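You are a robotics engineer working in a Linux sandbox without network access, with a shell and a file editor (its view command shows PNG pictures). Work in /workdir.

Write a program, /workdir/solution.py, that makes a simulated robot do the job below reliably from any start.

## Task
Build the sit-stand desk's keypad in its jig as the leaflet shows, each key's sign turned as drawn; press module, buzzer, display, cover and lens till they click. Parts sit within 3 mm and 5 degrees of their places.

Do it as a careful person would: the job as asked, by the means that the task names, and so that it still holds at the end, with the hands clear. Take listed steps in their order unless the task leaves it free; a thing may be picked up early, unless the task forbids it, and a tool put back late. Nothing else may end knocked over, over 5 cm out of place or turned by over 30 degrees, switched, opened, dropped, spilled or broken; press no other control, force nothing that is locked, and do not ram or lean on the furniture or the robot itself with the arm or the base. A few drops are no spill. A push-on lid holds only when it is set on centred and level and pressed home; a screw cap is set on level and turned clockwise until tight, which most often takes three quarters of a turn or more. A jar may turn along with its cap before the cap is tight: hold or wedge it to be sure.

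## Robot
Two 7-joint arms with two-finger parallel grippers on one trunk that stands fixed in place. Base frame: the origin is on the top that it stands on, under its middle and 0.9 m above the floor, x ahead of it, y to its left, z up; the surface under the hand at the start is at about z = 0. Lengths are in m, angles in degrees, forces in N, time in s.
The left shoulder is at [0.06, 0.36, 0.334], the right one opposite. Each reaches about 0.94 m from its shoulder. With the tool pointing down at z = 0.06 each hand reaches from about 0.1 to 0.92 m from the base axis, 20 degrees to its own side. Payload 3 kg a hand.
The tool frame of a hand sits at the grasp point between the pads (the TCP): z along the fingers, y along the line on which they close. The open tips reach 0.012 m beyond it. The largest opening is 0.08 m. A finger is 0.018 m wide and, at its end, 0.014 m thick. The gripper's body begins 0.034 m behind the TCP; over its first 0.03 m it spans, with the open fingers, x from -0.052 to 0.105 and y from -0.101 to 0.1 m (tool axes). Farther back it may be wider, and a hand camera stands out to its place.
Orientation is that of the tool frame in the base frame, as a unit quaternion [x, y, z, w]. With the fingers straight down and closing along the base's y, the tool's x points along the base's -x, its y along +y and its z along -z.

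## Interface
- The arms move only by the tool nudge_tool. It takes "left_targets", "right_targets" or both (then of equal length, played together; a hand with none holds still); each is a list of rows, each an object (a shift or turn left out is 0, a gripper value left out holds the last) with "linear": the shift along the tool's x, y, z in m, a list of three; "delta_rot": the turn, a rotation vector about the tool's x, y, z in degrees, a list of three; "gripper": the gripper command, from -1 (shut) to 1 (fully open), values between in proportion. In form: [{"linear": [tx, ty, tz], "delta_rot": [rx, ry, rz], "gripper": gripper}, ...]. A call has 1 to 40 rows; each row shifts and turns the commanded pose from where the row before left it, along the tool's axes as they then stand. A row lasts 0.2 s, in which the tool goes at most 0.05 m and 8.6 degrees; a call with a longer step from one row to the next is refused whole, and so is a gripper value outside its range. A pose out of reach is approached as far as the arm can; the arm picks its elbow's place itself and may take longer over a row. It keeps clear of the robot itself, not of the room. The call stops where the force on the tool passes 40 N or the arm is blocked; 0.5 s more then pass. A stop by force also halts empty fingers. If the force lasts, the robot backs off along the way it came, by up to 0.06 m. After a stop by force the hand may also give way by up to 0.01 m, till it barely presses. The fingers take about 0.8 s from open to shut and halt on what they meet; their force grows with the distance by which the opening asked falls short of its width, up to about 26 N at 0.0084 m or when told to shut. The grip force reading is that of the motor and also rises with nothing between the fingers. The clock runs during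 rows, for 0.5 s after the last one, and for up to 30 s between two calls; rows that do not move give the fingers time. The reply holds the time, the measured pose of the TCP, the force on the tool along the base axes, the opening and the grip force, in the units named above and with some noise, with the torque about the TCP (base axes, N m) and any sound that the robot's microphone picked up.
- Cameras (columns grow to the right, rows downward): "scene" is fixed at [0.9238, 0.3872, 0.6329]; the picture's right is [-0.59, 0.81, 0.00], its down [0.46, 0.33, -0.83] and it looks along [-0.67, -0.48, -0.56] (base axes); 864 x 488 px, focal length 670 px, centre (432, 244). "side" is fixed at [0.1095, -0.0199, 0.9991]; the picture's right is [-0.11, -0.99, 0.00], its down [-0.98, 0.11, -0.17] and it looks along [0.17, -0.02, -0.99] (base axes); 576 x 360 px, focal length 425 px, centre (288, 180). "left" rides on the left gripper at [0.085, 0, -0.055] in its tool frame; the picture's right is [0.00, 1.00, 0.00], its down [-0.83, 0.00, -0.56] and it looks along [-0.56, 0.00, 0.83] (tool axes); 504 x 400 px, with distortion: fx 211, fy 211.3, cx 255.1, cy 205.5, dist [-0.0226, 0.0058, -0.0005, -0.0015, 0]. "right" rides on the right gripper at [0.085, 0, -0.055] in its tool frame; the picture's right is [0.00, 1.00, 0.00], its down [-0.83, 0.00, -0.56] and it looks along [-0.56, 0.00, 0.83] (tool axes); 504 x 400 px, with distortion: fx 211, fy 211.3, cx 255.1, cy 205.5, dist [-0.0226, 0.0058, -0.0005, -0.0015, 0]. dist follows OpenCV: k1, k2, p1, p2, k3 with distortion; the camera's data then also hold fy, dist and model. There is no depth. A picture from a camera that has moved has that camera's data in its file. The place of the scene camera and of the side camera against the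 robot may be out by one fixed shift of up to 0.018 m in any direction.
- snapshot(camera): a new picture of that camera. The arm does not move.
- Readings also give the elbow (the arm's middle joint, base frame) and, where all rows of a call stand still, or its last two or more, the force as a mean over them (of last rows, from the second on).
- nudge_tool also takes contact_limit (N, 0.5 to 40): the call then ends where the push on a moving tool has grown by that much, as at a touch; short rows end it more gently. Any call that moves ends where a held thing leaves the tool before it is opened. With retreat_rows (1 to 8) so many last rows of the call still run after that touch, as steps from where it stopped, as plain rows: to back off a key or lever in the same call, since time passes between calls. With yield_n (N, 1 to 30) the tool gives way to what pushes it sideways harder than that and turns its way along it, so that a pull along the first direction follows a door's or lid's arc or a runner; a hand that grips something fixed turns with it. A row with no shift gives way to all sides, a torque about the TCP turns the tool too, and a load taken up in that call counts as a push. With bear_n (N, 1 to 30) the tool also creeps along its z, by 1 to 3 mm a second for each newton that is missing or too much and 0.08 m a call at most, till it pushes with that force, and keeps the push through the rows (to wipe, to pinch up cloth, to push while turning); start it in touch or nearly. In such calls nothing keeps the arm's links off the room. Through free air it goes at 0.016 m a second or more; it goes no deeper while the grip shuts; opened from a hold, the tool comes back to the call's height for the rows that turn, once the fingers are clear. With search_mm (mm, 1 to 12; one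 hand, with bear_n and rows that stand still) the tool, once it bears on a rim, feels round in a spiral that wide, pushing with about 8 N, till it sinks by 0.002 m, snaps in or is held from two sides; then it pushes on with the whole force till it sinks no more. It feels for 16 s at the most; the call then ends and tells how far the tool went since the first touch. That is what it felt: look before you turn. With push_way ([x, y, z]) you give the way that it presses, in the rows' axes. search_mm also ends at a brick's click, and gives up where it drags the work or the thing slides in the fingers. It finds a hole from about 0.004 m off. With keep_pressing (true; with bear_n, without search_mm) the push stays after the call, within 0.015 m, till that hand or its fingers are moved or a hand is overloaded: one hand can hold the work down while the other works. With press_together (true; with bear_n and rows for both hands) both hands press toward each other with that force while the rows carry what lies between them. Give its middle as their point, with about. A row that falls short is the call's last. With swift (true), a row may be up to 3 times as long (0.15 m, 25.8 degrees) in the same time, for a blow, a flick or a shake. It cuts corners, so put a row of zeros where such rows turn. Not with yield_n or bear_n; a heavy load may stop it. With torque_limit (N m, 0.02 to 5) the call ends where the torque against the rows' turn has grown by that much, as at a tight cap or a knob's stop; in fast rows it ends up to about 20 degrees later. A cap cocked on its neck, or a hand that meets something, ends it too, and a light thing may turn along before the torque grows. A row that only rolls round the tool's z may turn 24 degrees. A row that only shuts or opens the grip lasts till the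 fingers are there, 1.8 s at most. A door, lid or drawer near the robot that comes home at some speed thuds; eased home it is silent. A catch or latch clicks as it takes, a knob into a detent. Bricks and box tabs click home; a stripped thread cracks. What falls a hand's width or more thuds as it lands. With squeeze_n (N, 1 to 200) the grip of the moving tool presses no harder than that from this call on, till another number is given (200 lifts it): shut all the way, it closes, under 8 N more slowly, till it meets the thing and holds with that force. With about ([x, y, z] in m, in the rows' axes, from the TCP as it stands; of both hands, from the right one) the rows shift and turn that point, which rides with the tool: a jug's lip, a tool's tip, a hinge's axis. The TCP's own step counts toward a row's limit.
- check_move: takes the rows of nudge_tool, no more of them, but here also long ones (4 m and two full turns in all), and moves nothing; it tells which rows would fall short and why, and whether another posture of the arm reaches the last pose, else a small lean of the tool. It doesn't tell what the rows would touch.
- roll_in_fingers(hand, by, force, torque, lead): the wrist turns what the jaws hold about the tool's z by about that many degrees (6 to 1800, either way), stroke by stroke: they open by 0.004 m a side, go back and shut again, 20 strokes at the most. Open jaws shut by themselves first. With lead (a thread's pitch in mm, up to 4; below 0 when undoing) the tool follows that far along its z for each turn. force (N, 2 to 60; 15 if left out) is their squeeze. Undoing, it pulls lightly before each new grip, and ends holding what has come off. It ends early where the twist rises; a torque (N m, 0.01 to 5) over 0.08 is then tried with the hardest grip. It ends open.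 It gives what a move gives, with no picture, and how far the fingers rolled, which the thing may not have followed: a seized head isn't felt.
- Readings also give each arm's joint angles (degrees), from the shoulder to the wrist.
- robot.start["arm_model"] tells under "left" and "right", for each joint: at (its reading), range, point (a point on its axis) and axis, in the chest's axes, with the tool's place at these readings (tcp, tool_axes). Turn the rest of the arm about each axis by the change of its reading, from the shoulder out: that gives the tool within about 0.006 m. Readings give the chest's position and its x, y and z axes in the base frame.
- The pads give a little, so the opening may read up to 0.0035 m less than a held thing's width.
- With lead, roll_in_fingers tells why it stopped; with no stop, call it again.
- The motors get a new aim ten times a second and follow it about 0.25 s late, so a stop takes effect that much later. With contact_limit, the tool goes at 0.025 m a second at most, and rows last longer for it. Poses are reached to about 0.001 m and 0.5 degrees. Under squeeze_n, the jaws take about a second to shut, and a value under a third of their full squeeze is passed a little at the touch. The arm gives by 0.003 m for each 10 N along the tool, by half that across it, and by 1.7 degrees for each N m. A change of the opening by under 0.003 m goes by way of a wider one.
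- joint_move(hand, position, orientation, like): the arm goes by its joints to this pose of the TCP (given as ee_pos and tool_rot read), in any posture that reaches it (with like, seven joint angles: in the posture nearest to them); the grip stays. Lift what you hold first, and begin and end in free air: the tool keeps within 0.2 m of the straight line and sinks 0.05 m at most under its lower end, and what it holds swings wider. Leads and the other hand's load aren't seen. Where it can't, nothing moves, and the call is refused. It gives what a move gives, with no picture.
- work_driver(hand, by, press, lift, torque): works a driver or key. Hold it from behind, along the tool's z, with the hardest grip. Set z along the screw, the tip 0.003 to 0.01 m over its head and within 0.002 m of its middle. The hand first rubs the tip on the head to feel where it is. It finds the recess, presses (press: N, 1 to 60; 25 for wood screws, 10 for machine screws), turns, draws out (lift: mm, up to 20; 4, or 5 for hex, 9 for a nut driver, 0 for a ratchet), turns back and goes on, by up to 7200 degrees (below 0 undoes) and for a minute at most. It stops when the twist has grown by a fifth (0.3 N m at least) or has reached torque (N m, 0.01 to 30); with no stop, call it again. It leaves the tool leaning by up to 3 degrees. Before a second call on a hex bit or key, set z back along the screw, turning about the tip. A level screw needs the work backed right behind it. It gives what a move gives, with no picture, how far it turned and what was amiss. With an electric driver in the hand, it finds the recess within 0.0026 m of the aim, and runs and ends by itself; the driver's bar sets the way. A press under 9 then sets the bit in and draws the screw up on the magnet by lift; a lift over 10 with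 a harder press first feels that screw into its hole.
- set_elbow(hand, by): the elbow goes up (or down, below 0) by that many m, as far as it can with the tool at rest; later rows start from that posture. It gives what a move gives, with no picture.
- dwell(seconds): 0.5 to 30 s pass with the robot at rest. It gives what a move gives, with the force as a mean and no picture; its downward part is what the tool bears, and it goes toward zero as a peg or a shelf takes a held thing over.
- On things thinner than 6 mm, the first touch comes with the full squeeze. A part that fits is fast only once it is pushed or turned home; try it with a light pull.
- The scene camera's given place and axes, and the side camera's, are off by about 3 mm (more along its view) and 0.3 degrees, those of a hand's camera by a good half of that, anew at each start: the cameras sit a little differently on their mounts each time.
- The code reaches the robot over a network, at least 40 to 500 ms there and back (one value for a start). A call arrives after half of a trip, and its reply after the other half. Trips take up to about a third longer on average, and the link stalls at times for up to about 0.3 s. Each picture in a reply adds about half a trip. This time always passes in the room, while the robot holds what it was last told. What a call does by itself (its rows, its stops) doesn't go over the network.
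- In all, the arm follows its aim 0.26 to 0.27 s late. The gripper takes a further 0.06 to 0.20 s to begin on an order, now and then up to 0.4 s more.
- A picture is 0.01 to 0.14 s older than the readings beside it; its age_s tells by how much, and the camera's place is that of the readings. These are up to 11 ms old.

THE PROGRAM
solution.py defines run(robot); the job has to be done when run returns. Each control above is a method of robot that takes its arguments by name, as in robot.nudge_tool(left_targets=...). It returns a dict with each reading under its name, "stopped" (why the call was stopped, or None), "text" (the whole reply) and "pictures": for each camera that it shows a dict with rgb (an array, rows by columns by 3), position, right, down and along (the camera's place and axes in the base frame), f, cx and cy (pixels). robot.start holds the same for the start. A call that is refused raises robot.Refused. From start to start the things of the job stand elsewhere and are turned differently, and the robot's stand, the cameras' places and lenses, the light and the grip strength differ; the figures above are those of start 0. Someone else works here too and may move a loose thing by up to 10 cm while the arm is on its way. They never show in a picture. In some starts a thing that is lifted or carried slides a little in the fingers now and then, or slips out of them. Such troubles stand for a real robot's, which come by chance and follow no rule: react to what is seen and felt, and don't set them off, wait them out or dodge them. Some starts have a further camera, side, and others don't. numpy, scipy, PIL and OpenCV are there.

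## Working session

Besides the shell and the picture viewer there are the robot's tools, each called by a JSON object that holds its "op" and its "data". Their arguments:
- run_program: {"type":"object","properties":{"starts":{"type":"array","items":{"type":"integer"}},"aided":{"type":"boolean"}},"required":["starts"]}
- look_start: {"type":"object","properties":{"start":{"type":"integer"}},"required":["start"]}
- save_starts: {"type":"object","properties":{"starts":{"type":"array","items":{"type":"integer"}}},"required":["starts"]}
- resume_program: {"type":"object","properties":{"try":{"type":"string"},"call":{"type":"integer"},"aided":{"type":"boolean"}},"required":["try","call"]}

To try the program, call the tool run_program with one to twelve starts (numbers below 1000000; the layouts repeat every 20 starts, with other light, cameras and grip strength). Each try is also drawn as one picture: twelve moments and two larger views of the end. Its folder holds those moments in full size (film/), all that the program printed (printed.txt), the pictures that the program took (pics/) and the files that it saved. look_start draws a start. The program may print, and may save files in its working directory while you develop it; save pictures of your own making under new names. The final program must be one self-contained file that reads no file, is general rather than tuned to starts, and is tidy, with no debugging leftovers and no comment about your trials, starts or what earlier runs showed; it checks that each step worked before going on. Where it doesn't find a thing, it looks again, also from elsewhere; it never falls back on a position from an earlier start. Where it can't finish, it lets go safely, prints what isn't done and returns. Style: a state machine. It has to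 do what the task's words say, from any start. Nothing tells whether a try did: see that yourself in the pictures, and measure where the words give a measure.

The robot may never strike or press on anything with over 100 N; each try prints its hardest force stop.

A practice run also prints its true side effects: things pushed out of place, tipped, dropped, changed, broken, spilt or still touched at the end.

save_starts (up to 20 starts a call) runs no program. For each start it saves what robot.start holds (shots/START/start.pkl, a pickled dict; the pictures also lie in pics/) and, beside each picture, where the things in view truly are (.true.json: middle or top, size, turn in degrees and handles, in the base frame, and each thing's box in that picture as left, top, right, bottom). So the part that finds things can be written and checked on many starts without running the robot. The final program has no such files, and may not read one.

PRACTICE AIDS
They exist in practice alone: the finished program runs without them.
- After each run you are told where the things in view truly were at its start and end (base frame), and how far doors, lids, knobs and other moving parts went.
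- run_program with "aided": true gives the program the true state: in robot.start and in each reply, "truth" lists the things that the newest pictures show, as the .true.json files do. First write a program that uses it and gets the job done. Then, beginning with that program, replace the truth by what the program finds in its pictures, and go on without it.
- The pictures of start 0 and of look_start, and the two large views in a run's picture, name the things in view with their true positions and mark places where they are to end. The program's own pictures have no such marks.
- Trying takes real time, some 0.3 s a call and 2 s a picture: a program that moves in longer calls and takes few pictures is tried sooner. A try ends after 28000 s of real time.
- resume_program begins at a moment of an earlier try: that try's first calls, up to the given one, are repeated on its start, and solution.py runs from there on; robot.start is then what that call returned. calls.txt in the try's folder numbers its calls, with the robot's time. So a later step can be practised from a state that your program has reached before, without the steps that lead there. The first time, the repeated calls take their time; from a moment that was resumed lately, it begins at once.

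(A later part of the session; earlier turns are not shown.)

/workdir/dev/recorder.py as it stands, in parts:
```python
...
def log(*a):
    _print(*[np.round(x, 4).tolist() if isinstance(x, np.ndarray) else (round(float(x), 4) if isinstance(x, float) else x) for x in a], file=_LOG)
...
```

{"op": "run_program", "data": {"starts": [97,98,99,100,101,102,103,104,105,106,107,108], "aided": true}}

```text
start 97: the program ran to its end; ended at 1052 s after 599 calls; force stops 6, the hardest at 54 N; side effects: none; picture: runs/040_start97/film.png
truly, at the start (base frame, m): circuit board middle [0.43, 0.085, 0.019], turned -90.0 degrees; key dome middle [0.183, 0.011, 0.008], turned -94.0 degrees; key dome middle [0.176, -0.112, 0.005], turned 49.0 degrees; key dome middle [0.195, 0.287, 0.005], turned 136.0 degrees; key dome middle [0.393, 0.258, 0.013], turned -63.0 degrees; key frame middle [0.34, -0.015, 0.013], turned -90.0 degrees; arrow keycap middle [0.305, -0.241, 0.016], turned 60.0 degrees; arrow keycap middle [0.21, -0.296, 0.016], turned -23.0 degrees; sit keycap middle [0.202, -0.347, 0.016], turned 16.0 degrees; stand keycap middle [0.219, -0.227, 0.016], turned -123.0 degrees; radio module middle [0.485, -0.025, 0.005], turned -85.0 degrees; buzzer middle [0.201, 0.05, 0.013], turned -83.0 degrees; height display middle [0.205, 0.159, 0.013], turned -58.0 degrees; keypad cover middle [0.43, -0.185, 0.015], turned -90.0 degrees; display lens middle [0.34, -0.312, 0.019], turned -90.0 degrees; spray bottle trigger middle [0.667, 0.262, 0.225], turned to -0.0 degrees (shut 0.0, open 20.0)
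truly, at the end (base frame, m): circuit board middle [0.25, -0.049, 0.017], turned -90.0 degrees; key dome middle [0.333, 0.119, 0.013], turned 169.0 degrees; key dome middle [0.176, -0.112, 0.005], turned 49.0 degrees; key dome middle [0.195, 0.287, 0.005], turned 136.0 degrees; key dome middle [0.393, 0.258, 0.013], turned -63.0 degrees; key frame middle [0.34, -0.015, 0.013], turned -90.0 degrees; arrow keycap middle [0.305, -0.241, 0.016], turned 60.0 degrees; arrow keycap middle [0.21, -0.296, 0.016], turned -23.0 degrees; sit keycap middle [0.202, -0.347, 0.016], turned 16.0 degrees; stand keycap middle [0.219, -0.227, 0.016], turned -123.0 degrees; radio module middle [0.236, 0.04, 0.021], turned 91.0 degrees; height display middle [0.339, -0.139, 0.013], turned -180.0 degrees; keypad cover middle [0.43, -0.185, 0.015], turned -90.0 degrees; display lens middle [0.34, -0.312, 0.019], turned -90.0 degrees; sponge middle [0.43, 0.41, 0.016]; blue microfibre cloth middle [0.609, -0.55, 0.009]
truly, parts that move: spray bottle trigger turns from 0 (shut) to 20 (open) degrees: -0 at the start, -0 to -0 on the way, -0 at the end
buzzer: the fingers did not close on it
buzzer: stopped in row 11 (right hand): the arm was blocked (arm near the robot's body); t
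buzzer: the fingers did not close on it
buzzer: the fingers did not close on it
buzzer: the fingers did not close on it
buzzer: the fingers did not close on it
buzzer: stopped in row 30 (left hand): the force on the tool passed its limit at 42 N (the
buzzer: stopped in row 5 (left hand): the force on the tool passed its limit at 45 N (the 
buzzer: stopped in row 5 (left hand): the force on the tool passed its limit at 54 N (the 
buzzer: stopped in row 5 (left hand): the force on the tool passed its limit at 45 N (the 
buzzer: stopped in row 5 (left hand): the force on the tool passed its limit at 46 N (the 
buzzer: stopped in row 4 (left hand): the force on the tool passed its limit at 43 N (the 
Not done: buzzer, display, key dome, key dome, key dome, key dome, key frame, arrow key, a

start 98: the program ran to its end; ended at 1725 s after 1415 calls; force stops 0; side effects: none; picture: runs/040_start98/film.png
truly, at the start (base frame, m): circuit board middle [0.43, 0.185, 0.019], turned -90.0 degrees; key dome middle [0.256, 0.261, 0.013], turned -127.0 degrees; key dome middle [0.345, 0.369, 0.008], turned 0.0 degrees; key dome middle [0.483, 0.195, 0.005], turned -166.0 degrees; key dome middle [0.381, 0.189, 0.013], turned -159.0 degrees; key frame middle [0.34, 0.085, 0.013], turned -90.0 degrees; arrow keycap middle [0.305, -0.093, 0.016], turned -63.0 degrees; arrow keycap middle [0.359, -0.15, 0.016], turned -92.0 degrees; sit keycap middle [0.281, -0.192, 0.016], turned -34.0 degrees; stand keycap middle [0.22, -0.162, 0.016], turned -108.0 degrees; radio module middle [0.202, 0.31, 0.013], turned 69.0 degrees; buzzer middle [0.252, 0.347, 0.013], turned -79.0 degrees; height display middle [0.315, 0.239, 0.013], turned 16.0 degrees; keypad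 cover middle [0.442, -0.056, 0.015], turned 79.0 degrees; display lens middle [0.34, -0.212, 0.019], turned -90.0 degrees; spray bottle trigger middle [0.709, 0.37, 0.225], turned to -0.0 degrees (shut 0.0, open 20.0)
truly, at the end (base frame, m): circuit board middle [0.251, 0.049, 0.017], turned -90.0 degrees; key dome middle [0.251, 0.037, 0.021], turned -126.0 degrees; key dome middle [0.251, -0.031, 0.021], turned 101.0 degrees; key dome middle [0.251, 0.003, 0.021], turned 102.0 degrees; key dome middle [0.251, 0.071, 0.021], turned 126.0 degrees; key frame middle [0.251, 0.02, 0.021], turned -90.0 degrees; arrow keycap middle [0.25, 0.037, 0.03], turned 90.0 degrees; arrow keycap middle [0.25, 0.071, 0.03], turned -90.0 degrees; sit keycap middle [0.25, 0.003, 0.03], turned -90.0 degrees; stand keycap middle [0.25, -0.031, 0.03], turned -90.0 degrees; radio module middle [0.237, 0.138, 0.021], turned 89.0 degrees; buzzer middle [0.237, 0.106, 0.021], turned -169.0 degrees; height display middle [0.261, 0.117, 0.021], turned 90.0 degrees; keypad cover middle [0.251, 0.049, 0.023], turned -90.0 degrees; display lens middle [0.26, 0.117, 0.031], turned 90.0 degrees; sponge middle [0.43, 0.51, 0.016]
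truly, parts that move: spray bottle trigger turns from 0 (shut) to 20 (open) degrees: -0 at the start, -0 to -0 on the way, -0 at the end
The keypad is built.

start 99: the program ran to its end; ended at 818 s after 623 calls; force stops 0; side effects: none; picture: runs/040_start99/film.png
truly, at the start (base frame, m): circuit board middle [0.43, 0.185, 0.019], turned -90.0 degrees; key dome middle [0.485, 0.179, 0.005], turned 150.0 degrees; key dome middle [0.337, 0.37, 0.005], turned 180.0 degrees; key dome middle [0.315, -0.045, 0.013], turned 170.0 degrees; key dome middle [0.294, 0.183, 0.013], turned 8.0 degrees; key frame middle [0.34, 0.085, 0.013], turned -90.0 degrees; arrow keycap middle [0.228, -0.242, 0.016], turned -56.0 degrees; arrow keycap middle [0.337, -0.084, 0.016], turned -79.0 degrees; sit keycap middle [0.202, -0.12, 0.016], turned -5.0 degrees; stand keycap middle [0.284, -0.1, 0.016], turned 119.0 degrees; radio module middle [0.291, 0.255, 0.013], turned 126.0 degrees; buzzer middle [0.371, 0.286, 0.013], turned 24.0 degrees; height display middle [0.365, 0.226, 0.013], turned 167.0 degrees; keypad cover middle [0.43, -0.085, 0.015], turned -90.0 degrees; display lens middle [0.34, -0.212, 0.019], turned -90.0 degrees; spray bottle trigger middle [0.69, 0.33, 0.225], turned to -0.0 degrees (shut 0.0, open 20.0)
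truly, at the end (base frame, m): circuit board middle [0.25, 0.05, 0.017], turned -90.0 degrees; key dome middle [0.251, 0.004, 0.021], turned 60.0 degrees; key dome middle [0.25, -0.029, 0.021], turned 179.0 degrees; key dome middle [0.25, 0.072, 0.021], turned -131.0 degrees; key dome middle [0.25, 0.039, 0.021], turned 8.0 degrees; key frame middle [0.287, 0.044, 0.023], turned -93.0 degrees; arrow keycap middle [0.228, -0.242, 0.016], turned -56.0 degrees; arrow keycap middle [0.337, -0.084, 0.016], turned -79.0 degrees; sit keycap middle [0.202, -0.12, 0.016], turned -5.0 degrees; stand keycap middle [0.284, -0.1, 0.016], turned 119.0 degrees; radio module middle [0.236, 0.139, 0.021], turned 89.0 degrees; buzzer middle [0.236, 0.107, 0.021], turned -66.0 degrees; height display middle [0.26, 0.118, 0.021], turned -90.0 degrees; keypad cover middle [0.43, -0.085, 0.015], turned -90.0 degrees; display lens middle [0.34, -0.212, 0.019], turned -90.0 degrees; sponge middle [0.43, 0.51, 0.016]
truly, parts that move: spray bottle trigger turns from 0 (shut) to 20 (open) degrees: -0 at the start, -0 to -0 on the way, -0 at the end
key frame: there is no way to take it
key frame: there is no way to take it
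key frame: there is no way to take it
key frame: there is no way to take it
Not done: key frame, arrow key, arrow key, sit key, stand key, cover, lens

start 100: the program ran to its end; ended at 648 s after 543 calls; force stops 0; side effects: none; picture: runs/040_start100/film.png
truly, at the start (base frame, m): circuit board middle [0.43, 0.085, 0.019], turned -90.0 degrees; key dome middle [0.428, -0.05, 0.013], turned -112.0 degrees; key dome middle [0.367, 0.257, 0.013], turned 53.0 degrees; key dome middle [0.262, 0.181, 0.013], turned 91.0 degrees; key dome middle [0.305, 0.059, 0.013], turned -161.0 degrees; key frame middle [0.214, 0.258, 0.013], turned -15.0 degrees; arrow keycap middle [0.327, -0.077, 0.016], turned -171.0 degrees; arrow keycap middle [0.2, -0.346, 0.016], turned -29.0 degrees; sit keycap middle [0.341, -0.143, 0.016], turned 82.0 degrees; stand keycap middle [0.358, -0.005, 0.016], turned 141.0 degrees; radio module middle [0.336, 0.106, 0.013], turned -151.0 degrees; buzzer middle [0.368, 0.151, 0.013], turned -95.0 degrees; height display middle [0.284, 0.107, 0.013], turned -11.0 degrees; keypad cover middle [0.453, -0.18, 0.015], turned 87.0 degrees; display lens middle [0.34, -0.312, 0.019], turned -90.0 degrees; spray bottle trigger middle [0.689, 0.221, 0.225], turned to -0.0 degrees (shut 0.0, open 20.0)
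truly, at the end (base frame, m): circuit board middle [0.415, 0.045, 0.018], turned -91.0 degrees; key dome middle [0.428, -0.05, 0.013], turned -112.0 degrees; key dome middle [0.367, 0.257, 0.013], turned 53.0 degrees; key dome middle [0.262, 0.181, 0.013], turned 91.0 degrees; key dome middle [0.305, 0.059, 0.013], turned -161.0 degrees; key frame middle [0.214, 0.258, 0.013], turned -16.0 degrees; arrow keycap middle [0.327, -0.077, 0.016], turned -171.0 degrees; arrow keycap middle [0.2, -0.346, 0.016], turned -29.0 degrees; sit keycap middle [0.341, -0.143, 0.016], turned 82.0 degrees; stand keycap middle [0.385, -0.1, 0.016], turned 108.0 degrees; radio module middle [0.355, -0.22, 0.013], turned 60.0 degrees; buzzer middle [0.368, 0.151, 0.013], turned -95.0 degrees; height display middle [0.284, 0.107, 0.013], turned -11.0 degrees; keypad cover middle [0.453, -0.18, 0.015], turned 87.0 degrees; display lens middle [0.34, -0.312, 0.019], turned -90.0 degrees; sponge middle [0.43, 0.41, 0.016]
truly, parts that move: spray bottle trigger turns from 0 (shut) to 20 (open) degrees: -0 at the start, -0 to -0 on the way, -0 at the end
The circuit board is not to be found.
Not done: circuit board, radio module, buzzer, display, key dome, key dome, key dome, key

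start 101: the program ran to its end; ended at 891 s after 838 calls; force stops 0; side effects: none; picture: runs/040_start101/film.png
truly, at the start (base frame, m): circuit board middle [0.43, 0.185, 0.019], turned -90.0 degrees; key dome middle [0.239, 0.281, 0.013], turned 90.0 degrees; key dome middle [0.389, 0.057, 0.013], turned -119.0 degrees; key dome middle [0.374, 0.006, 0.013], turned -109.0 degrees; key dome middle [0.337, 0.246, 0.013], turned 18.0 degrees; key frame middle [0.245, 0.359, 0.013], turned -174.0 degrees; arrow keycap middle [0.353, -0.052, 0.016], turned -42.0 degrees; arrow keycap middle [0.265, -0.31, 0.008], turned -172.0 degrees; sit keycap middle [0.428, 0.052, 0.016], turned -103.0 degrees; stand keycap middle [0.371, -0.112, 0.016], turned 26.0 degrees; radio module middle [0.339, 0.107, 0.013], turned 54.0 degrees; buzzer middle [0.325, 0.045, 0.013], turned 61.0 degrees; height display middle [0.29, -0.084, 0.013], turned -5.0 degrees; keypad cover middle [0.43, -0.085, 0.015], turned -90.0 degrees; display lens middle [0.34, -0.212, 0.019], turned -90.0 degrees; spray bottle trigger middle [0.73, 0.375, 0.225], turned to -0.0 degrees (shut 0.0, open 20.0)
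truly, at the end (base frame, m): circuit board middle [0.25, 0.05, 0.017], turned -90.0 degrees; key dome middle [0.25, -0.03, 0.021], turned 76.0 degrees; key dome middle [0.251, 0.038, 0.021], turned -165.0 degrees; key dome middle [0.25, 0.072, 0.021], turned -169.0 degrees; key dome middle [0.25, 0.004, 0.021], turned 16.0 degrees; key frame middle [0.25, 0.022, 0.021], turned 90.0 degrees; arrow keycap middle [0.25, 0.073, 0.03], turned -90.0 degrees; arrow keycap middle [0.25, 0.039, 0.03], turned 90.0 degrees; sit keycap middle [0.25, 0.005, 0.03], turned -90.0 degrees; stand keycap middle [0.25, -0.029, 0.03], turned -90.0 degrees; radio module middle [0.236, 0.139, 0.021], turned 89.0 degrees; buzzer middle [0.236, 0.107, 0.021], turned 60.0 degrees; height display middle [0.26, 0.118, 0.021], turned 91.0 degrees; keypad cover middle [0.25, 0.051, 0.023], turned -91.0 degrees; display lens middle [0.261, 0.118, 0.031], turned -91.0 degrees; sponge middle [0.43, 0.51, 0.016]
truly, parts that move: spray bottle trigger turns from 0 (shut) to 20 (open) degrees: -0 at the start, -0 to -0 on the way, -0 at the end
The keypad is built.

start 102: the program ran to its end; ended at 487 s after 324 calls; force stops 2, the hardest at 40 N; side effects: none; picture: runs/040_start102/film.png
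truly, at the start (base frame, m): circuit board middle [0.38, 0.235, 0.019], turned -90.0 degrees; key dome middle [0.333, 0.448, 0.005], turned 134.0 degrees; key dome middle [0.45, 0.312, 0.005], turned -81.0 degrees; key dome middle [0.149, 0.058, 0.013], turned -95.0 degrees; key dome middle [0.224, 0.349, 0.013], turned -51.0 degrees; key frame middle [0.312, 0.146, 0.013], turned -88.0 degrees; arrow keycap middle [0.433, 0.092, 0.014], turned -77.0 degrees; arrow keycap middle [0.203, -0.136, 0.016], turned -179.0 degrees; sit keycap middle [0.244, -0.158, 0.016], turned 94.0 degrees; stand keycap middle [0.302, -0.054, 0.016], turned -180.0 degrees; radio module middle [0.271, 0.401, 0.013], turned 32.0 degrees; buzzer middle [0.292, 0.285, 0.013], turned 61.0 degrees; height display middle [0.313, 0.337, 0.013], turned 129.0 degrees; keypad cover middle [0.376, -0.137, 0.015], turned -82.0 degrees; display lens middle [0.29, -0.162, 0.019], turned -90.0 degrees; spray bottle trigger middle [0.662, 0.408, 0.225], turned to -0.0 degrees (shut 0.0, open 20.0)
truly, at the end (base frame, m): circuit board middle [0.257, 0.126, 0.015], turned -83.0 degrees; key dome middle [0.333, 0.448, 0.005], turned 134.0 degrees; key dome middle [0.45, 0.312, 0.005], turned -81.0 degrees; key dome middle [0.324, 0.021, 0.013], turned 174.0 degrees; key dome middle [0.224, 0.349, 0.013], turned -51.0 degrees; key frame middle [0.312, 0.146, 0.013], turned -88.0 degrees; arrow keycap middle [0.433, 0.092, 0.014], turned -77.0 degrees; arrow keycap middle [0.203, -0.136, 0.016], turned -179.0 degrees; sit keycap middle [0.244, -0.158, 0.016], turned 94.0 degrees; stand keycap middle [0.302, -0.054, 0.016], turned -180.0 degrees; radio module middle [0.271, 0.401, 0.013], turned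 32.0 degrees; buzzer middle [0.292, 0.285, 0.013], turned 61.0 degrees; height display middle [0.313, 0.337, 0.013], turned 129.0 degrees; keypad cover middle [0.376, -0.137, 0.015], turned -82.0 degrees; display lens middle [0.29, -0.162, 0.019], turned -90.0 degrees; blue microfibre cloth middle [0.559, -0.4, 0.009]
truly, parts that move: spray bottle trigger turns from 0 (shut) to 20 (open) degrees: -0 at the start, -0 to -0 on the way, -0 at the end
circuit board: the fingers did not close on it
circuit board: the fingers did not close on it
circuit board: the fingers did not close on it
circuit board: the fingers did not close on it
circuit board: there is no way to take it
circuit board: there is no way to take it
circuit board: there is no way to take it
circuit board: there is no way to take it
Not done: circuit board, radio module, buzzer, display, key dome, key dome, key dome, key

start 103: the program ran to its end; ended at 1160 s after 1078 calls; force stops 5, the hardest at 53 N; side effects: none; picture: runs/040_start103/film.png
truly, at the start (base frame, m): circuit board middle [0.43, 0.185, 0.019], turned -90.0 degrees; key dome middle [0.316, 0.346, 0.013], turned 17.0 degrees; key dome middle [0.198, 0.29, 0.013], turned 20.0 degrees; key dome middle [0.358, 0.322, 0.013], turned -6.0 degrees; key dome middle [0.216, 0.203, 0.013], turned -14.0 degrees; key frame middle [0.331, 0.059, 0.013], turned -84.0 degrees; arrow keycap middle [0.359, -0.063, 0.016], turned 19.0 degrees; arrow keycap middle [0.243, -0.186, 0.016], turned -34.0 degrees; sit keycap middle [0.357, -0.156, 0.016], turned 152.0 degrees; stand keycap middle [0.38, -0.301, 0.008], turned 65.0 degrees; radio module middle [0.39, 0.328, 0.013], turned 58.0 degrees; buzzer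 middle [0.271, 0.321, 0.013], turned -55.0 degrees; height display middle [0.281, 0.191, 0.013], turned 37.0 degrees; keypad cover middle [0.43, -0.085, 0.015], turned -90.0 degrees; display lens middle [0.34, -0.212, 0.019], turned -90.0 degrees; keypad leaflet middle [0.618, -0.021, 0.133], turned -91.0 degrees
truly, at the end (base frame, m): circuit board middle [0.25, 0.05, 0.017], turned -90.0 degrees; key dome middle [0.251, 0.004, 0.021], turned 39.0 degrees; key dome middle [0.25, -0.03, 0.021], turned -8.0 degrees; key dome middle [0.251, 0.038, 0.021], turned -96.0 degrees; key dome middle [0.251, 0.072, 0.021], turned -89.0 degrees; key frame middle [0.25, 0.021, 0.021], turned -90.0 degrees; arrow keycap middle [0.25, 0.072, 0.03], turned -90.0 degrees; arrow keycap middle [0.25, 0.039, 0.03], turned 90.0 degrees; sit keycap middle [0.25, 0.005, 0.03], turned -90.0 degrees; stand keycap middle [0.249, -0.029, 0.03], turned -90.0 degrees; radio module middle [0.236, 0.139, 0.021], turned 90.0 degrees; buzzer middle [0.236, 0.107, 0.021], turned -56.0 degrees; height display middle [0.26, 0.118, 0.021], turned 90.0 degrees; keypad cover middle [0.25, 0.05, 0.023], turned -90.0 degrees; display lens middle [0.26, 0.118, 0.031], turned -90.0 degrees; sponge middle [0.43, 0.51, 0.016]
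truly, parts that move: spray bottle trigger turns from 0 (shut) to 20 (open) degrees: -0 at the start, -0 to -0 on the way, -0 at the end
circuit board: stopped in row 5 (right hand): the force on the tool passed its limit at 46
circuit board: stopped in row 4 (right hand): the force on the tool passed its limit at 53
circuit board: stopped in row 4 (right hand): the force on the tool passed its limit at 42
circuit board: stopped in row 4 (right hand): the force on the tool passed its limit at 42
circuit board: stopped in row 4 (right hand): the force on the tool passed its limit at 44
The keypad is built.

start 104: the program ran to its end; ended at 1358 s after 989 calls; force stops 0; side effects: none; picture: runs/040_start104/film.png
truly, at the start (base frame, m): circuit board middle [0.43, 0.185, 0.019], turned -90.0 degrees; key dome middle [0.485, 0.055, 0.005], turned 66.0 degrees; key dome middle [0.328, 0.373, 0.008], turned 175.0 degrees; key dome middle [0.311, 0.316, 0.013], turned 12.0 degrees; key dome middle [0.199, 0.191, 0.013], turned 62.0 degrees; key frame middle [0.339, 0.051, 0.013], turned 113.0 degrees; arrow keycap middle [0.277, -0.365, 0.008], turned -51.0 degrees; arrow keycap middle [0.358, -0.072, 0.016], turned -56.0 degrees; sit keycap middle [0.332, -0.144, 0.016], turned -178.0 degrees; stand keycap middle [0.27, -0.274, 0.013], turned -121.0 degrees; radio module middle [0.309, 0.175, 0.013], turned -16.0 degrees; buzzer middle [0.494, 0.127, 0.005], turned -168.0 degrees; height display middle [0.372, 0.369, 0.011], turned -94.0 degrees; keypad cover middle [0.443, -0.096, 0.015], turned 89.0 degrees; display lens middle [0.34, -0.212, 0.019], turned -90.0 degrees; spray bottle trigger middle [0.742, 0.386, 0.225], turned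 to -0.0 degrees (shut 0.0, open 20.0)
truly, at the end (base frame, m): circuit board middle [0.25, 0.05, 0.017], turned -90.0 degrees; arrow keycap middle [0.25, 0.037, 0.03], turned 89.0 degrees; arrow keycap middle [0.25, 0.072, 0.03], turned -90.0 degrees; sit keycap middle [0.249, 0.003, 0.03], turned -91.0 degrees; stand keycap middle [0.249, -0.03, 0.03], turned -91.0 degrees; height display middle [0.26, 0.118, 0.021], turned -90.0 degrees; keypad cover middle [0.25, 0.05, 0.023], turned -91.0 degrees; display lens middle [0.261, 0.118, 0.031], turned -91.0 degrees; sponge middle [0.43, 0.51, 0.016]; blue microfibre cloth middle [0.609, -0.45, 0.009]
truly, parts that move: spray bottle trigger turns from 0 (shut) to 20 (open) degrees: -0 at the start, -0 to -0 on the way, -0 at the end
The keypad is built.

start 105: the program ran to its end; ended at 884 s after 863 calls; force stops 0; side effects: none; picture: runs/040_start105/film.png
truly, at the start (base frame, m): circuit board middle [0.43, 0.185, 0.019], turned -90.0 degrees; key dome middle [0.204, 0.194, 0.013], turned 24.0 degrees; key dome middle [0.389, 0.358, 0.013], turned 143.0 degrees; key dome middle [0.334, 0.373, 0.008], turned 176.0 degrees; key dome middle [0.487, 0.233, 0.005], turned -4.0 degrees; key frame middle [0.342, 0.106, 0.013], turned -72.0 degrees; arrow keycap middle [0.344, -0.034, 0.016], turned -127.0 degrees; arrow keycap middle [0.276, -0.185, 0.016], turned 10.0 degrees; sit keycap middle [0.222, -0.268, 0.014], turned 72.0 degrees; stand keycap middle [0.305, -0.308, 0.008], turned -161.0 degrees; radio module middle [0.488, 0.201, 0.005], turned 59.0 degrees; buzzer middle [0.34, 0.24, 0.013], turned 48.0 degrees; height display middle [0.4, 0.315, 0.013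], turned -175.0 degrees; keypad cover middle [0.44, -0.148, 0.015], turned -100.0 degrees; display lens middle [0.34, -0.212, 0.019], turned -90.0 degrees; spray bottle trigger middle [0.703, 0.368, 0.225], turned to -0.0 degrees (shut 0.0, open 20.0)
truly, at the end (base frame, m): circuit board middle [0.308, 0.102, 0.027], turned -89.0 degrees; key dome middle [0.204, 0.194, 0.013], turned 24.0 degrees; key dome middle [0.389, 0.358, 0.013], turned 143.0 degrees; key dome middle [0.334, 0.373, 0.008], turned 176.0 degrees; key dome middle [0.487, 0.233, 0.005], turned -4.0 degrees; key frame middle [0.342, 0.106, 0.013], turned -73.0 degrees; arrow keycap middle [0.344, -0.034, 0.016], turned -127.0 degrees; arrow keycap middle [0.276, -0.185, 0.016], turned 10.0 degrees; sit keycap middle [0.222, -0.268, 0.014], turned 72.0 degrees; stand keycap middle [0.305, -0.308, 0.008], turned -161.0 degrees; radio module middle [0.488, 0.201, 0.005], turned 59.0 degrees; buzzer middle [0.34, 0.24, 0.013], turned 48.0 degrees; height display middle [0.4, 0.315, 0.013], turned -174.0 degrees; keypad cover middle [0.44, -0.148, 0.015], turned -100.0 degrees; display lens middle [0.34, -0.212, 0.019], turned -90.0 degrees; sponge middle [0.43, 0.51, 0.016]
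truly, parts that move: spray bottle trigger turns from 0 (shut) to 20 (open) degrees: -0 at the start, -0 to -0 on the way, -0 at the end
circuit board: the fingers did not close on it
circuit board: there is no way to take it
circuit board: there is no way to take it
The circuit board is not to be found.
Not done: circuit board, radio module, buzzer, display, key dome, key dome, key dome, key

start 106: the program ran to its end; ended at 1344 s after 1024 calls; force stops 0; side effects: none; picture: runs/040_start106/film.png
truly, at the start (base frame, m): circuit board middle [0.43, 0.085, 0.019], turned -90.0 degrees; key dome middle [0.205, 0.174, 0.013], turned 42.0 degrees; key dome middle [0.342, 0.33, 0.005], turned 96.0 degrees; key dome middle [0.383, 0.205, 0.013], turned 71.0 degrees; key dome middle [0.304, 0.227, 0.013], turned 159.0 degrees; key frame middle [0.355, 0.036, 0.013], turned -85.0 degrees; arrow keycap middle [0.432, -0.338, 0.016], turned 27.0 degrees; arrow keycap middle [0.295, -0.285, 0.016], turned 97.0 degrees; sit keycap middle [0.331, -0.201, 0.016], turned -117.0 degrees; stand keycap middle [0.348, -0.439, 0.008], turned 126.0 degrees; radio module middle [0.375, -0.141, 0.013], turned 121.0 degrees; buzzer middle [0.484, 0.109, 0.005], turned 84.0 degrees; height display middle [0.201, 0.246, 0.013], turned -120.0 degrees; keypad cover middle [0.43, -0.185, 0.015], turned -90.0 degrees; display lens middle [0.34, -0.312, 0.019], turned -90.0 degrees; spray bottle trigger middle [0.671, 0.258, 0.225], turned to -0.0 degrees (shut 0.0, open 20.0)
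truly, at the end (base frame, m): circuit board middle [0.251, -0.05, 0.017], turned -90.0 degrees; key dome middle [0.25, -0.027, 0.021], turned -32.0 degrees; key dome middle [0.251, -0.096, 0.021], turned 98.0 degrees; key dome middle [0.251, -0.129, 0.021], turned 167.0 degrees; key dome middle [0.251, -0.062, 0.021], turned 160.0 degrees; key frame middle [0.251, -0.078, 0.021], turned -90.0 degrees; arrow keycap middle [0.251, -0.028, 0.03], turned -90.0 degrees; arrow keycap middle [0.251, -0.061, 0.03], turned 90.0 degrees; sit keycap middle [0.251, -0.096, 0.03], turned -90.0 degrees; stand keycap middle [0.251, -0.13, 0.03], turned -90.0 degrees; radio module middle [0.236, 0.039, 0.021], turned -89.0 degrees; buzzer middle [0.236, 0.007, 0.021], turned 101.0 degrees; height display middle [0.26, 0.018, 0.021], turned -90.0 degrees; keypad cover middle [0.25, -0.05, 0.023], turned -90.0 degrees; display lens middle [0.26, 0.018, 0.031], turned -90.0 degrees; sponge middle [0.43, 0.41, 0.016]
truly, parts that move: spray bottle trigger turns from 0 (shut) to 20 (open) degrees: -0 at the start, -0 to -0 on the way, -0 at the end
The keypad is built.

start 107: the program ran to its end; ended at 1167 s after 990 calls; force stops 0; side effects: none; picture: runs/040_start107/film.png
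truly, at the start (base frame, m): circuit board middle [0.43, 0.185, 0.019], turned -90.0 degrees; key dome middle [0.3, 0.326, 0.013], turned -1.0 degrees; key dome middle [0.23, 0.3, 0.013], turned 38.0 degrees; key dome middle [0.335, -0.039, 0.013], turned -34.0 degrees; key dome middle [0.186, 0.233, 0.008], turned 90.0 degrees; key frame middle [0.354, 0.171, 0.013], turned -90.0 degrees; arrow keycap middle [0.252, -0.313, 0.008], turned 136.0 degrees; arrow keycap middle [0.216, -0.266, 0.015], turned 161.0 degrees; sit keycap middle [0.26, -0.195, 0.016], turned 103.0 degrees; stand keycap middle [0.365, -0.123, 0.016], turned -40.0 degrees; radio module middle [0.267, 0.351, 0.013], turned 152.0 degrees; buzzer middle [0.355, 0.293, 0.013], turned 45.0 degrees; height display middle [0.339, 0.378, 0.009], turned 19.0 degrees; keypad cover middle [0.43, -0.085, 0.015], turned -90.0 degrees; display lens middle [0.34, -0.212, 0.019], turned -90.0 degrees; spray bottle trigger middle [0.707, 0.34, 0.225], turned to -0.0 degrees (shut 0.0, open 20.0)
truly, at the end (base frame, m): circuit board middle [0.251, -0.007, 0.018], turned 90.0 degrees; key dome middle [0.3, 0.326, 0.013], turned -1.0 degrees; key dome middle [0.23, 0.3, 0.013], turned 38.0 degrees; key dome middle [0.335, -0.039, 0.013], turned -34.0 degrees; key dome middle [0.186, 0.233, 0.008], turned 90.0 degrees; key frame middle [0.354, 0.171, 0.013], turned -90.0 degrees; arrow keycap middle [0.252, -0.313, 0.008], turned 136.0 degrees; arrow keycap middle [0.216, -0.267, 0.014], turned 163.0 degrees; sit keycap middle [0.26, -0.195, 0.016], turned 103.0 degrees; stand keycap middle [0.365, -0.123, 0.016], turned -40.0 degrees; radio module middle [0.238, 0.14, 0.019], turned 89.0 degrees; buzzer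 middle [0.355, 0.293, 0.013], turned 45.0 degrees; height display middle [0.34, 0.379, 0.005], turned 16.0 degrees; keypad cover middle [0.43, -0.085, 0.015], turned -90.0 degrees; display lens middle [0.34, -0.212, 0.019], turned -90.0 degrees; blue microfibre cloth middle [0.609, -0.45, 0.009]
truly, parts that move: spray bottle trigger turns from 0 (shut) to 20 (open) degrees: -0 at the start, -0 to -0 on the way, -0 at the end
radio module: it is not home
radio module: it is not home
radio module: it is not home
radio module: it is not home
radio module: it is not home
Not done: radio module, buzzer, display, key dome, key dome, key dome, key dome, key frame

start 108: the program ran to its end; ended at 1255 s after 1121 calls; force stops 0; side effects: none; picture: runs/040_start108/film.png
truly, at the start (base frame, m): circuit board middle [0.43, 0.085, 0.019], turned -90.0 degrees; key dome middle [0.457, 0.213, 0.013], turned -174.0 degrees; key dome middle [0.199, -0.063, 0.013], turned 103.0 degrees; key dome middle [0.305, -0.185, 0.013], turned -25.0 degrees; key dome middle [0.348, 0.23, 0.013], turned -56.0 degrees; key frame middle [0.34, -0.015, 0.013], turned -90.0 degrees; arrow keycap middle [0.394, -0.318, 0.016], turned -75.0 degrees; arrow keycap middle [0.229, -0.191, 0.016], turned -102.0 degrees; sit keycap middle [0.314, -0.143, 0.016], turned 27.0 degrees; stand keycap middle [0.214, -0.234, 0.016], turned -90.0 degrees; radio module middle [0.362, -0.151, 0.013], turned 16.0 degrees; buzzer middle [0.196, 0.177, 0.013], turned 38.0 degrees; height display middle [0.298, 0.275, 0.01], turned 55.0 degrees; keypad cover middle [0.422, -0.147, 0.015], turned 93.0 degrees; display lens middle [0.34, -0.312, 0.019], turned -90.0 degrees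; spray bottle trigger middle [0.741, 0.254, 0.225], turned to -0.0 degrees (shut 0.0, open 20.0)
truly, at the end (base frame, m): circuit board middle [0.25, -0.051, 0.017], turned -90.0 degrees; key dome middle [0.249, -0.097, 0.021], turned 172.0 degrees; key dome middle [0.25, -0.029, 0.021], turned 13.0 degrees; key dome middle [0.25, -0.063, 0.021], turned -25.0 degrees; key dome middle [0.25, -0.13, 0.021], turned -58.0 degrees; key frame middle [0.25, -0.079, 0.021], turned -89.0 degrees; arrow keycap middle [0.25, -0.062, 0.03], turned 90.0 degrees; arrow keycap middle [0.25, -0.028, 0.03], turned -89.0 degrees; sit keycap middle [0.25, -0.096, 0.03], turned -90.0 degrees; stand keycap middle [0.251, -0.13, 0.03], turned -90.0 degrees; radio module middle [0.236, 0.038, 0.021], turned 90.0 degrees; height display middle [0.26, 0.017, 0.021], turned 90.0 degrees; keypad cover middle [0.25, -0.05, 0.023], turned -89.0 degrees; display lens middle [0.26, 0.018, 0.031], turned -89.0 degrees; sponge middle [0.43, 0.41, 0.016]
truly, parts that move: spray bottle trigger turns from 0 (shut) to 20 (open) degrees: -0 at the start, -0 to -0 on the way, -0 at the end
key dome: the fingers did not get all the way down
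The keypad is built.
```

```bash
cd /workdir; python3 dev/summ.py 040 | cut -c1-1500 | sed -E 's/(dome|arrow|sit|stand|module|buzzer|display|frame|lens|cover|board)\/[rl] [0-9]+( w[0-9]+)?( c[0-9]+)?, //g'; cat > dev/lg.sh <<'E'
#!/bin/bash
# usage: lg.sh run start from to
sed -n $3,$4p /workdir/runs/$1_start$2/log.txt | grep -v 'check\]' | grep -v -E "^   (feel|settle|guide|inhand)|^CHOOSE" | sed -E 's/ cpu=[0-9]+//; s/([0-9])\.[0-9][0-9] /\1 /g; s/ \(the readings.*//' | cut -c1-${5:-170}
E
chmod +x dev/lg.sh
```

```text
== 040_start100 real s 1181 cpu s 233 calls 543
  survey 128, board/r 494 [L21 INSPE5 SEARC8 RECOV1 LAY_D2 L45:stopped in row 5 (right hand): the held thing le; L99:The circuit board is not to be found.; L101:circuit board, radio module, buzzer, display, ke]
== 040_start101 real s 1589 cpu s 83 calls 838
  survey 129, frame/r 78 [L216 INSPE2 CARRY2 RECOV1 SEARC1 L243:DROP], cover/l 77 [L387 INSPE2 CARRY2 RECOV1 SEARC1 L412:DROP], lens/l 104 [L451 INSPE3 CARRY2 RECOV1 SEARC1 LAY_D1 L466:DROP], survey 0 [L513  L515:The keypad is built.]
== 040_start102 real s 869 cpu s 115 calls 324
  survey 158, board/r 314 [L23 INSPE8 RECOV5 SEARC5 LAY_D1 L38:DROP; L76:the fingers did not close on it; L89:the fingers did not close on it; L103:the fingers did not close on it; L120:the fingers did not close on it]
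== 040_start103 real s 2044 cpu s 135 calls 1078
  survey 126, board/l 324 [L21 INSPE7 CARRY2 RECOV6 SEARC4 LAY_D8 L36:DROP; L79:stopped in row 5 (right hand): the force on the ; L83:stopped in row 4 (right hand): the force on the ; L87:stopped in row 4 (right hand): the force on the ; L91:stopped in row 4 (right hand): the force on the ], dome/r 71 [L270 INSPE2 CARRY2 RECOV1 SEARC1 L285:DROP], dome/r 97 [L316 INSPE3 LAY_D1 CARRY2 RECOV1 SEARC1 L346:DROP], frame/r 42 [L373 INSPE2], cover/r 94 [L511 INSPE2 CARRY2 RECOV1 SEARC1 unw; L541:DROP], survey 0 [L603  L605:The keypad is built.]
== 040_start104 real s 2197 cpu s 111 calls 989
  survey 158, buzzer/l 221 c11 [L70 INSPE6 LAY_D2 SEARC3], display/l 134 [L157 INSPE3 LAY_D1 CARRY2 RECOV1 SEARC1 L188:DROP], dome/l 106 [L294 INSPE2 LAY_D1 SEARC1], cover/l 158 [L477 INSPE3 CARRY2 RECOV1 SEARC1 LAY_D1 L502:DROP], lens/l 56 [L557 PRESS1], survey 0 [L587  L589:The keypad is built.]
== 040_start105 real s 1476 cpu s 303 calls 863
  survey 119, board/r 748 [L21 INSPE6 RECOV2 SEARC15 L36:DROP; L52:the fingers did not close on it; unw; L82:there is no way to take it; unw]
== 040_start106 real s 2144 cpu s 99 calls 1024
  survey 160, board/r 114 [L21 INSPE2 CARRY2 RECOV1 SEARC1 L36:DROP], module/r 121 [L64 INSPE3 CARRY2 RECOV1 SEARC1 LAY_D1 L79:DROP], buzzer/l 94 [L123 INSPE2 CARRY2 RECOV1 SEARC1 L139:DROP], display/r 102 [L167 INSPE2 CARRY2 RECOV1 SEARC1 L184:DROP], dome/r 84 [L264 INSPE2 CARRY2 RECOV1 SEARC1 L279:DROP], dome/l 101 [L308 INSPE2 LAY_D1 SEARC1], frame/l 94 [L349 INSPE2 CARRY2 RECOV1 SEARC1 L375:DROP], cover/r 94 [L520 INSPE2 CARRY2 RECOV1 SEARC1 L545:DROP], survey 0 [L613  L615:The keypad is built.]
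== 040_start107 real s 1988 cpu s 126 calls 990
  survey 142, board/r 107 [L21 INSPE2 CARRY2 RECOV1 SEARC1 L36:DROP], module/r 910 [L62 INSPE11 CARRY6 INSER6 PRESS11 RECOV5 LAY_D5 SEARC5 unw; L116:it is not home; L174:it is not home; L240:it is not home; L294:it is not home]
== 040_start108 real s 2095 cpu s 118 calls 1121
  survey 138, buzzer/r 91 [L68 INSPE3 CARRY2 RECOV1 SEARC2 L85:DROP], display/r 115 w1 [L124 INSPE3 CARRY2 RECOV1 SEARC1 LAY_D1 L140:DROP], dome/l 78 [L234 INSPE3 SEARC1 RECOV1 L252:the fingers did not get all the way down], frame/l 77 [L301 INSPE2 CARRY2 RECOV1 SEARC1 L326:DROP], stand/l 179 w1 c12 [L438 INSPE2 CARRY2 RECOV1 SEARC2 L455:DROP], cover/l 135 w1 [L496 INSPE3 CARRY2 RECOV1 SEARC1 LAY_D1 L521:DROP], lens/l 88 w1 c9 [L577 INSPE2 CARRY2 RECOV1 SEARC1 PRESS1 L592:DROP], survey 0 [L638  L640:The keypad is built.]
== 040_start97 real s 1709 cpu s 345 calls 599
  survey 175, buzzer/l 746 c7 [L66 INSPE22 RECOV12 SEARC6 LAY_D2 L82:DROP; L138:the fingers did not close on it; L142:stopped in row 11 (right hand): the arm was bloc; L158:the fingers did not close on it; L173:the fingers did not close on it]
== 040_start98 real s 2873 cpu s 191 calls 1415
  survey 149, board/r 91 w1 [L21 INSPE2 SEARC1], module/r 79 [L54 INSPE2 LAY_D1], dome/l 129 w1 [L224 INSPE4 LAY_D1 SEARC1], frame/l 85 [L276 INSPE2 CARRY2 RECOV1 SEARC1 L301:DROP], arrow/l 84 w1 [L338 INSPE2 CARRY2 RECOV1 SEARC1 L353:DROP], arrow/l 488 w1 [L385 INSPE4 LAY_D2 SEARC7], cover/l 151 [L519 INSPE3 CARRY2 RECOV1 SEARC1 LAY_D1 L545:DROP], lens/l 155 w1 [L603 INSPE4 CARRY2 RECOV1 SEARC1 LAY_D1 PRESS1 L618:DROP], survey 0 [L677  L679:The keypad is built.]
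== 040_start99 real s 1329 cpu s 135 calls 623
  survey 148, board/r 113 w1 [L21 INSPE2 CARRY2 RECOV1 SEARC1 L37:DROP], display/l 137 [L120 INSPE5 CARRY2 RECOV1 SEARC2 L138:DROP], frame/l 142 [L279 RECOV1 SEARC5 L305:DROP; L312:there is no way to take it; unw; L319:there is no way to take it; unw]
```

```bash
cd /workdir; dev/lg.sh 040 97 66 330 190 | grep -v -E '^(RECOVER|PICK)' | head -120
```

```text
NEXT_STEP #195 t=301.2 right radio module
   plan right buzzer direct cost 0.1 open 25 grasp 201 49 24 0 0 -180.00
INSPECT #197 t=301.2 right buzzer
   measure buzzer 201 49 8 0 -0 0 0 moved 0.2 2
   plan right buzzer direct cost -1.4 open 25 grasp 201 49 24 0 -0 -180.00
   closed 10.8
CARRY #214 t=326.1 right buzzer
   INJECT 10 15 [('buzzer', [0.224, 0.025, 0.021], -135.0, 0)]
PRINT buzzer: DROP
SEARCH #220 t=336.3 right buzzer
   found buzzer 187 8 16 3 109 87 0.52
   plan right buzzer shift cost 13.9 open 28 grasp 195 6 26 14 41 -19.82
INSPECT #230 t=346.5 right buzzer
   measure buzzer 193 11 9 1 -118 91 0 moved 9.5 2
   plan right key dome shift cost 8.6 open 30 grasp 184 11 14 0 9 -3.58
INSPECT #239 t=364.4 right buzzer
   measure key dome 187 11 8 -6 -89 85 0 moved 0.6 2
   plan right key dome shift cost 7.1 open 30 grasp 183 11 14 0 9 -4.04
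   closed 14.6
LAY_DOWN #255 t=446.3 right buzzer
SEARCH #262 t=463.0 right buzzer
   found key dome 333 119 9 -0 -0 -0 0.50
   plan right buzzer shift cost 5.1 open 21 grasp 184 11 15 -0 6 0.02
INSPECT #272 t=471.3 right buzzer
   measure buzzer 193 11 9 1 -118 91 0 moved 0.0 2
SEARCH #280 t=515.3 right buzzer
   found buzzer 193 142 26 64 -80 114 0.55
   plan right buzzer shift cost 5.5 open 25 grasp 189 139 32 11 -14 38.61
INSPECT #290 t=525.1 right buzzer
   measure buzzer 189 136 25 -43 62 139 0 moved 6.6 2
   plan right buzzer shift cost 1.8 open 25 grasp 193 139 33 -21 31 34.55
INSPECT #299 t=538.2 right buzzer
   measure buzzer 189 136 25 -43 62 139 0 moved 0.0 2
SEARCH #306 t=547.3 right buzzer
   found buzzer 204 149 27 111 0 -179 0.54
   plan right buzzer shift cost 7.4 open 25 grasp 204 143 35 26 0 90.16
INSPECT #316 t=557.0 right buzzer
   measure buzzer 205 150 26 109 2 -178 0 moved 1.7 2
   plan right buzzer shift cost 5.2 open 25 grasp 205 144 35 25 0 91.19
   closed 0.0
PRINT buzzer: the fingers did not close on it
   [336 nudge] stopped in row 11 (right hand): the arm was blocked (arm near the robot's body); the commanded pose is now the measured one
PRINT buzzer: stopped in row 11 (right hand): the arm was blocked (arm near the robot's body); the commanded pose is now the measured one
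   plan left buzzer shift cost 7.9 open 25 grasp 205 142 35 48 1 -88.81
INSPECT #342 t=613.0 left buzzer
   measure buzzer 206 151 26 112 5 -176 0 moved 1.0 2
   plan left buzzer shift cost 6.1 open 25 grasp 206 142 35 48 2 -87.05
   closed 0.0
PRINT buzzer: the fingers did not close on it
   plan right buzzer shift cost 9.6 open 25 grasp 206 142 35 48 2 -87.05
INSPECT #366 t=654.6 right buzzer
   measure buzzer 207 151 25 110 0 -179 0 moved 0.9 2
   plan right buzzer shift cost 7.5 open 25 grasp 207 142 35 49 0 -89.91
   closed 0.0
PRINT buzzer: the fingers did not close on it
   plan right buzzer shift cost 10.5 open 25 grasp 207 147 32 0 0 90.09
INSPECT #384 t=686.6 right buzzer
   measure buzzer 211 146 22 -68 -0 -179 0 moved 7.3 2
   plan right buzzer shift cost 2.8 open 25 grasp 211 151 34 -10 -0 -89.59
INSPECT #398 t=710.5 right buzzer
   measure buzzer 208 145 20 -63 -1 -178 0 moved 4.1 2
   plan right buzzer shift cost 1.2 open 25 grasp 207 149 33 0 0 -88.24
   closed 0.0
PRINT buzzer: the fingers did not close on it
   plan right buzzer shift cost 2.9 open 25 grasp 207 151 35 -19 -0 91.76
INSPECT #417 t=744.1 right buzzer
   measure buzzer 207 141 20 -65 -2 -178 0 moved 3.8 2
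   plan right buzzer shift cost 2.5 open 25 grasp 207 148 35 -19 -0 92.35
   closed 0.0
PRINT buzzer: the fingers did not close on it
   plan right buzzer shift cost 4.9 open 25 grasp 207 148 35 -25 -1 -87.65
INSPECT #435 t=774.4 right buzzer
   measure buzzer 188 160 3 1 -23 0 0 moved 31.9 2
   plan right buzzer shift cost 4.2 open 22 grasp 179 156 21 0 -0 -148.38
INSPECT #444 t=790.1 right buzzer
   measure buzzer 185 160 9 -179 -13 8 0 moved 7.3 2
   plan right display shift cost 0.4 open 60 grasp 205 158 22 -0 -0 -147.76
INSPECT #452 t=829.7 right buzzer
   measure display 205 159 8 0 -0 122 0 moved 0.6 2
   closed 45.1
LAY_DOWN #470 t=885.7 right buzzer
   plan right buzzer shift cost 21.3 open 25 grasp 186 160 15 -0 18 -179.63
INSPECT #478 t=898.1 right buzzer
   measure buzzer 185 160 9 -179 -13 8 0 moved 0.0 2
SEARCH #486 t=911.1 right buzzer
SEARCH #491 t=920.1 right buzzer
   found buzzer 309 508 6 -89 -1 0 0.48
   plan left buzzer shift cost 8.4 open 25 grasp 309 514 16 -20 -0 90.93
INSPECT #568 t=1006.2 left buzzer
   [572 nudge] stopped in row 30 (left hand): the force on the tool passed its limit at 42 N
PRINT buzzer: stopped in row 30 (left hand): the force on the tool passed its limit at 42 N
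   plan left buzzer shift cost 8.0 open 25 grasp 309 514 16 -20 -0 90.93
INSPECT #574 t=1023.6 left buzzer
   [577 nudge] stopped in row 5 (left hand): the force on the tool passed its limit at 45 N
PRINT buzzer: stopped in row 5 (left hand): the force on the tool passed its limit at 45 N
   plan left buzzer shift cost 8.0 open 25 grasp 309 514 16 -20 -0 90.93
INSPECT #579 t=1028.6 left buzzer
   [582 nudge] stopped in row 5 (left hand): the force on the tool passed its limit at 54 N
PRINT buzzer: stopped in row 5 (left hand): the force on the tool passed its limit at 54 N
   plan left buzzer shift cost 8.0 open 25 grasp 309 514 16 -20 -0 90.93
INSPECT #584 t=1033.5 left buzzer
   [587 nudge] stopped in row 5 (left hand): the force on the tool passed its limit at 45 N
PRINT buzzer: stopped in row 5 (left hand): the force on the tool passed its limit at 45 N
   plan left buzzer shift cost 8.0 open 25 grasp 309 514 16 -20 -0 90.93
INSPECT #589 t=1038.6 left buzzer
   [592 nudge] stopped in row 5 (left hand): the force on the tool passed its limit at 46 N
PRINT buzzer: stopped in row 5 (left hand): the force on the tool passed its limit at 46 N
   plan left buzzer shift cost 8.0 open 25 grasp 309 514 16 -20 -0 90.93
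INSPECT #594 t=1043.9 left buzzer
   [597 nudge] stopped in row 4 (left hand): the force on the tool passed its limit at 43 N
PRINT buzzer: stopped in row 4 (left hand): the force on the tool passed its limit at 43 N
LEAVE #597 t=1047.7 left buzzer
PRINT Not done: buzzer, display, key dome, key dome, key dome, key dome, key frame, arrow key, arrow key, sit key, stand key, cover, lens
real s 1709 cpu s 345 calls 599
```

```bash
cd /workdir; dev/lg.sh 040 103 30 125 200
```

```text
   closed 49.4
CARRY #145 t=175.9 right circuit board
   INJECT 7 8 [('circuit board', [0.291, 0.082, 0.025], -88.0, 9)]
PRINT circuit board: DROP
RECOVER #148 t=179.7 right circuit board
SEARCH #151 t=183.5 right circuit board
   found circuit board 290 82 23 -0 9 -88 0.91
   plan right key frame shift cost 0.4 open 18 grasp 330 59 24 0 0 -174.09
INSPECT #160 t=187.8 right circuit board
   measure key frame 331 59 8 0 0 96 0 moved 0.6 2
   plan right key frame shift cost -1.4 open 18 grasp 331 59 24 0 0 -173.98
PICK #169 t=202.2 right circuit board
   closed 6.9
LAY_DOWN #179 t=215.6 right circuit board
   plan right circuit board shift cost 0.4 open 64 grasp 291 82 30 -0 9 91.35
INSPECT #187 t=223.8 right circuit board
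   measure circuit board 290 82 23 -0 9 -88 0 moved 0.0 2
SEARCH #195 t=232.7 right circuit board
   found circuit board 256 79 23 1 -19 -89 0.87
   plan right display shift cost 0.7 open 38 grasp 280 191 22 0 0 37.00
INSPECT #204 t=239.3 right circuit board
   measure display 280 191 8 -0 0 37 0 moved 0.2 2
   plan right display shift cost -1.0 open 38 grasp 280 191 22 -0 -0 37.04
PICK #213 t=254.6 right circuit board
   closed 23.3
LAY_DOWN #221 t=266.1 right circuit board
   [224 nudge] stopped in row 5 (right hand): the force on the tool passed its limit at 46 N
PRINT circuit board: stopped in row 5 (right hand): the force on the tool passed its limit at 46 N
RECOVER #224 t=268.0 right circuit board
LAY_DOWN #225 t=269.2 right circuit board
   [228 nudge] stopped in row 4 (right hand): the force on the tool passed its limit at 53 N
PRINT circuit board: stopped in row 4 (right hand): the force on the tool passed its limit at 53 N
RECOVER #228 t=270.8 right circuit board
LAY_DOWN #229 t=272.1 right circuit board
   [232 nudge] stopped in row 4 (right hand): the force on the tool passed its limit at 42 N
PRINT circuit board: stopped in row 4 (right hand): the force on the tool passed its limit at 42 N
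RECOVER #232 t=273.7 right circuit board
LAY_DOWN #233 t=274.9 right circuit board
   [236 nudge] stopped in row 4 (right hand): the force on the tool passed its limit at 42 N
PRINT circuit board: stopped in row 4 (right hand): the force on the tool passed its limit at 42 N
RECOVER #236 t=276.6 right circuit board
LAY_DOWN #237 t=277.8 right circuit board
   [240 nudge] stopped in row 4 (right hand): the force on the tool passed its limit at 44 N
PRINT circuit board: stopped in row 4 (right hand): the force on the tool passed its limit at 44 N
RECOVER #240 t=279.5 right circuit board
LAY_DOWN #241 t=280.7 right circuit board
   plan right circuit board shift cost 1.2 open 62 grasp 256 79 30 0 0 90.16
INSPECT #248 t=287.8 right circuit board
   measure circuit board 256 79 23 1 -19 -89 0 moved 0.0 2
SEARCH #256 t=294.9 right circuit board
SEARCH #264 t=301.3 right circuit board
   vanished arrow key 243 -185 9 -0 0 -33.77
   found circuit board 197 -171 8 0 -0 -141 0.85
   found arrow key 257 -199 8 0 -0 -50 0.64
   plan left circuit board shift cost 12.4 open 64 grasp 197 -171 21 -0 -0 -141.70
INSPECT #340 t=359.0 left circuit board
   measure circuit board 197 -171 8 0 -0 -141 0 moved 0.4 2
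   plan left circuit board shift cost 10.6 open 64 grasp 197 -171 21 -0 -0 -141.89
PICK #349 t=381.2 left circuit board
   closed 49.7
LAY_DOWN #359 t=395.4 left circuit board
```

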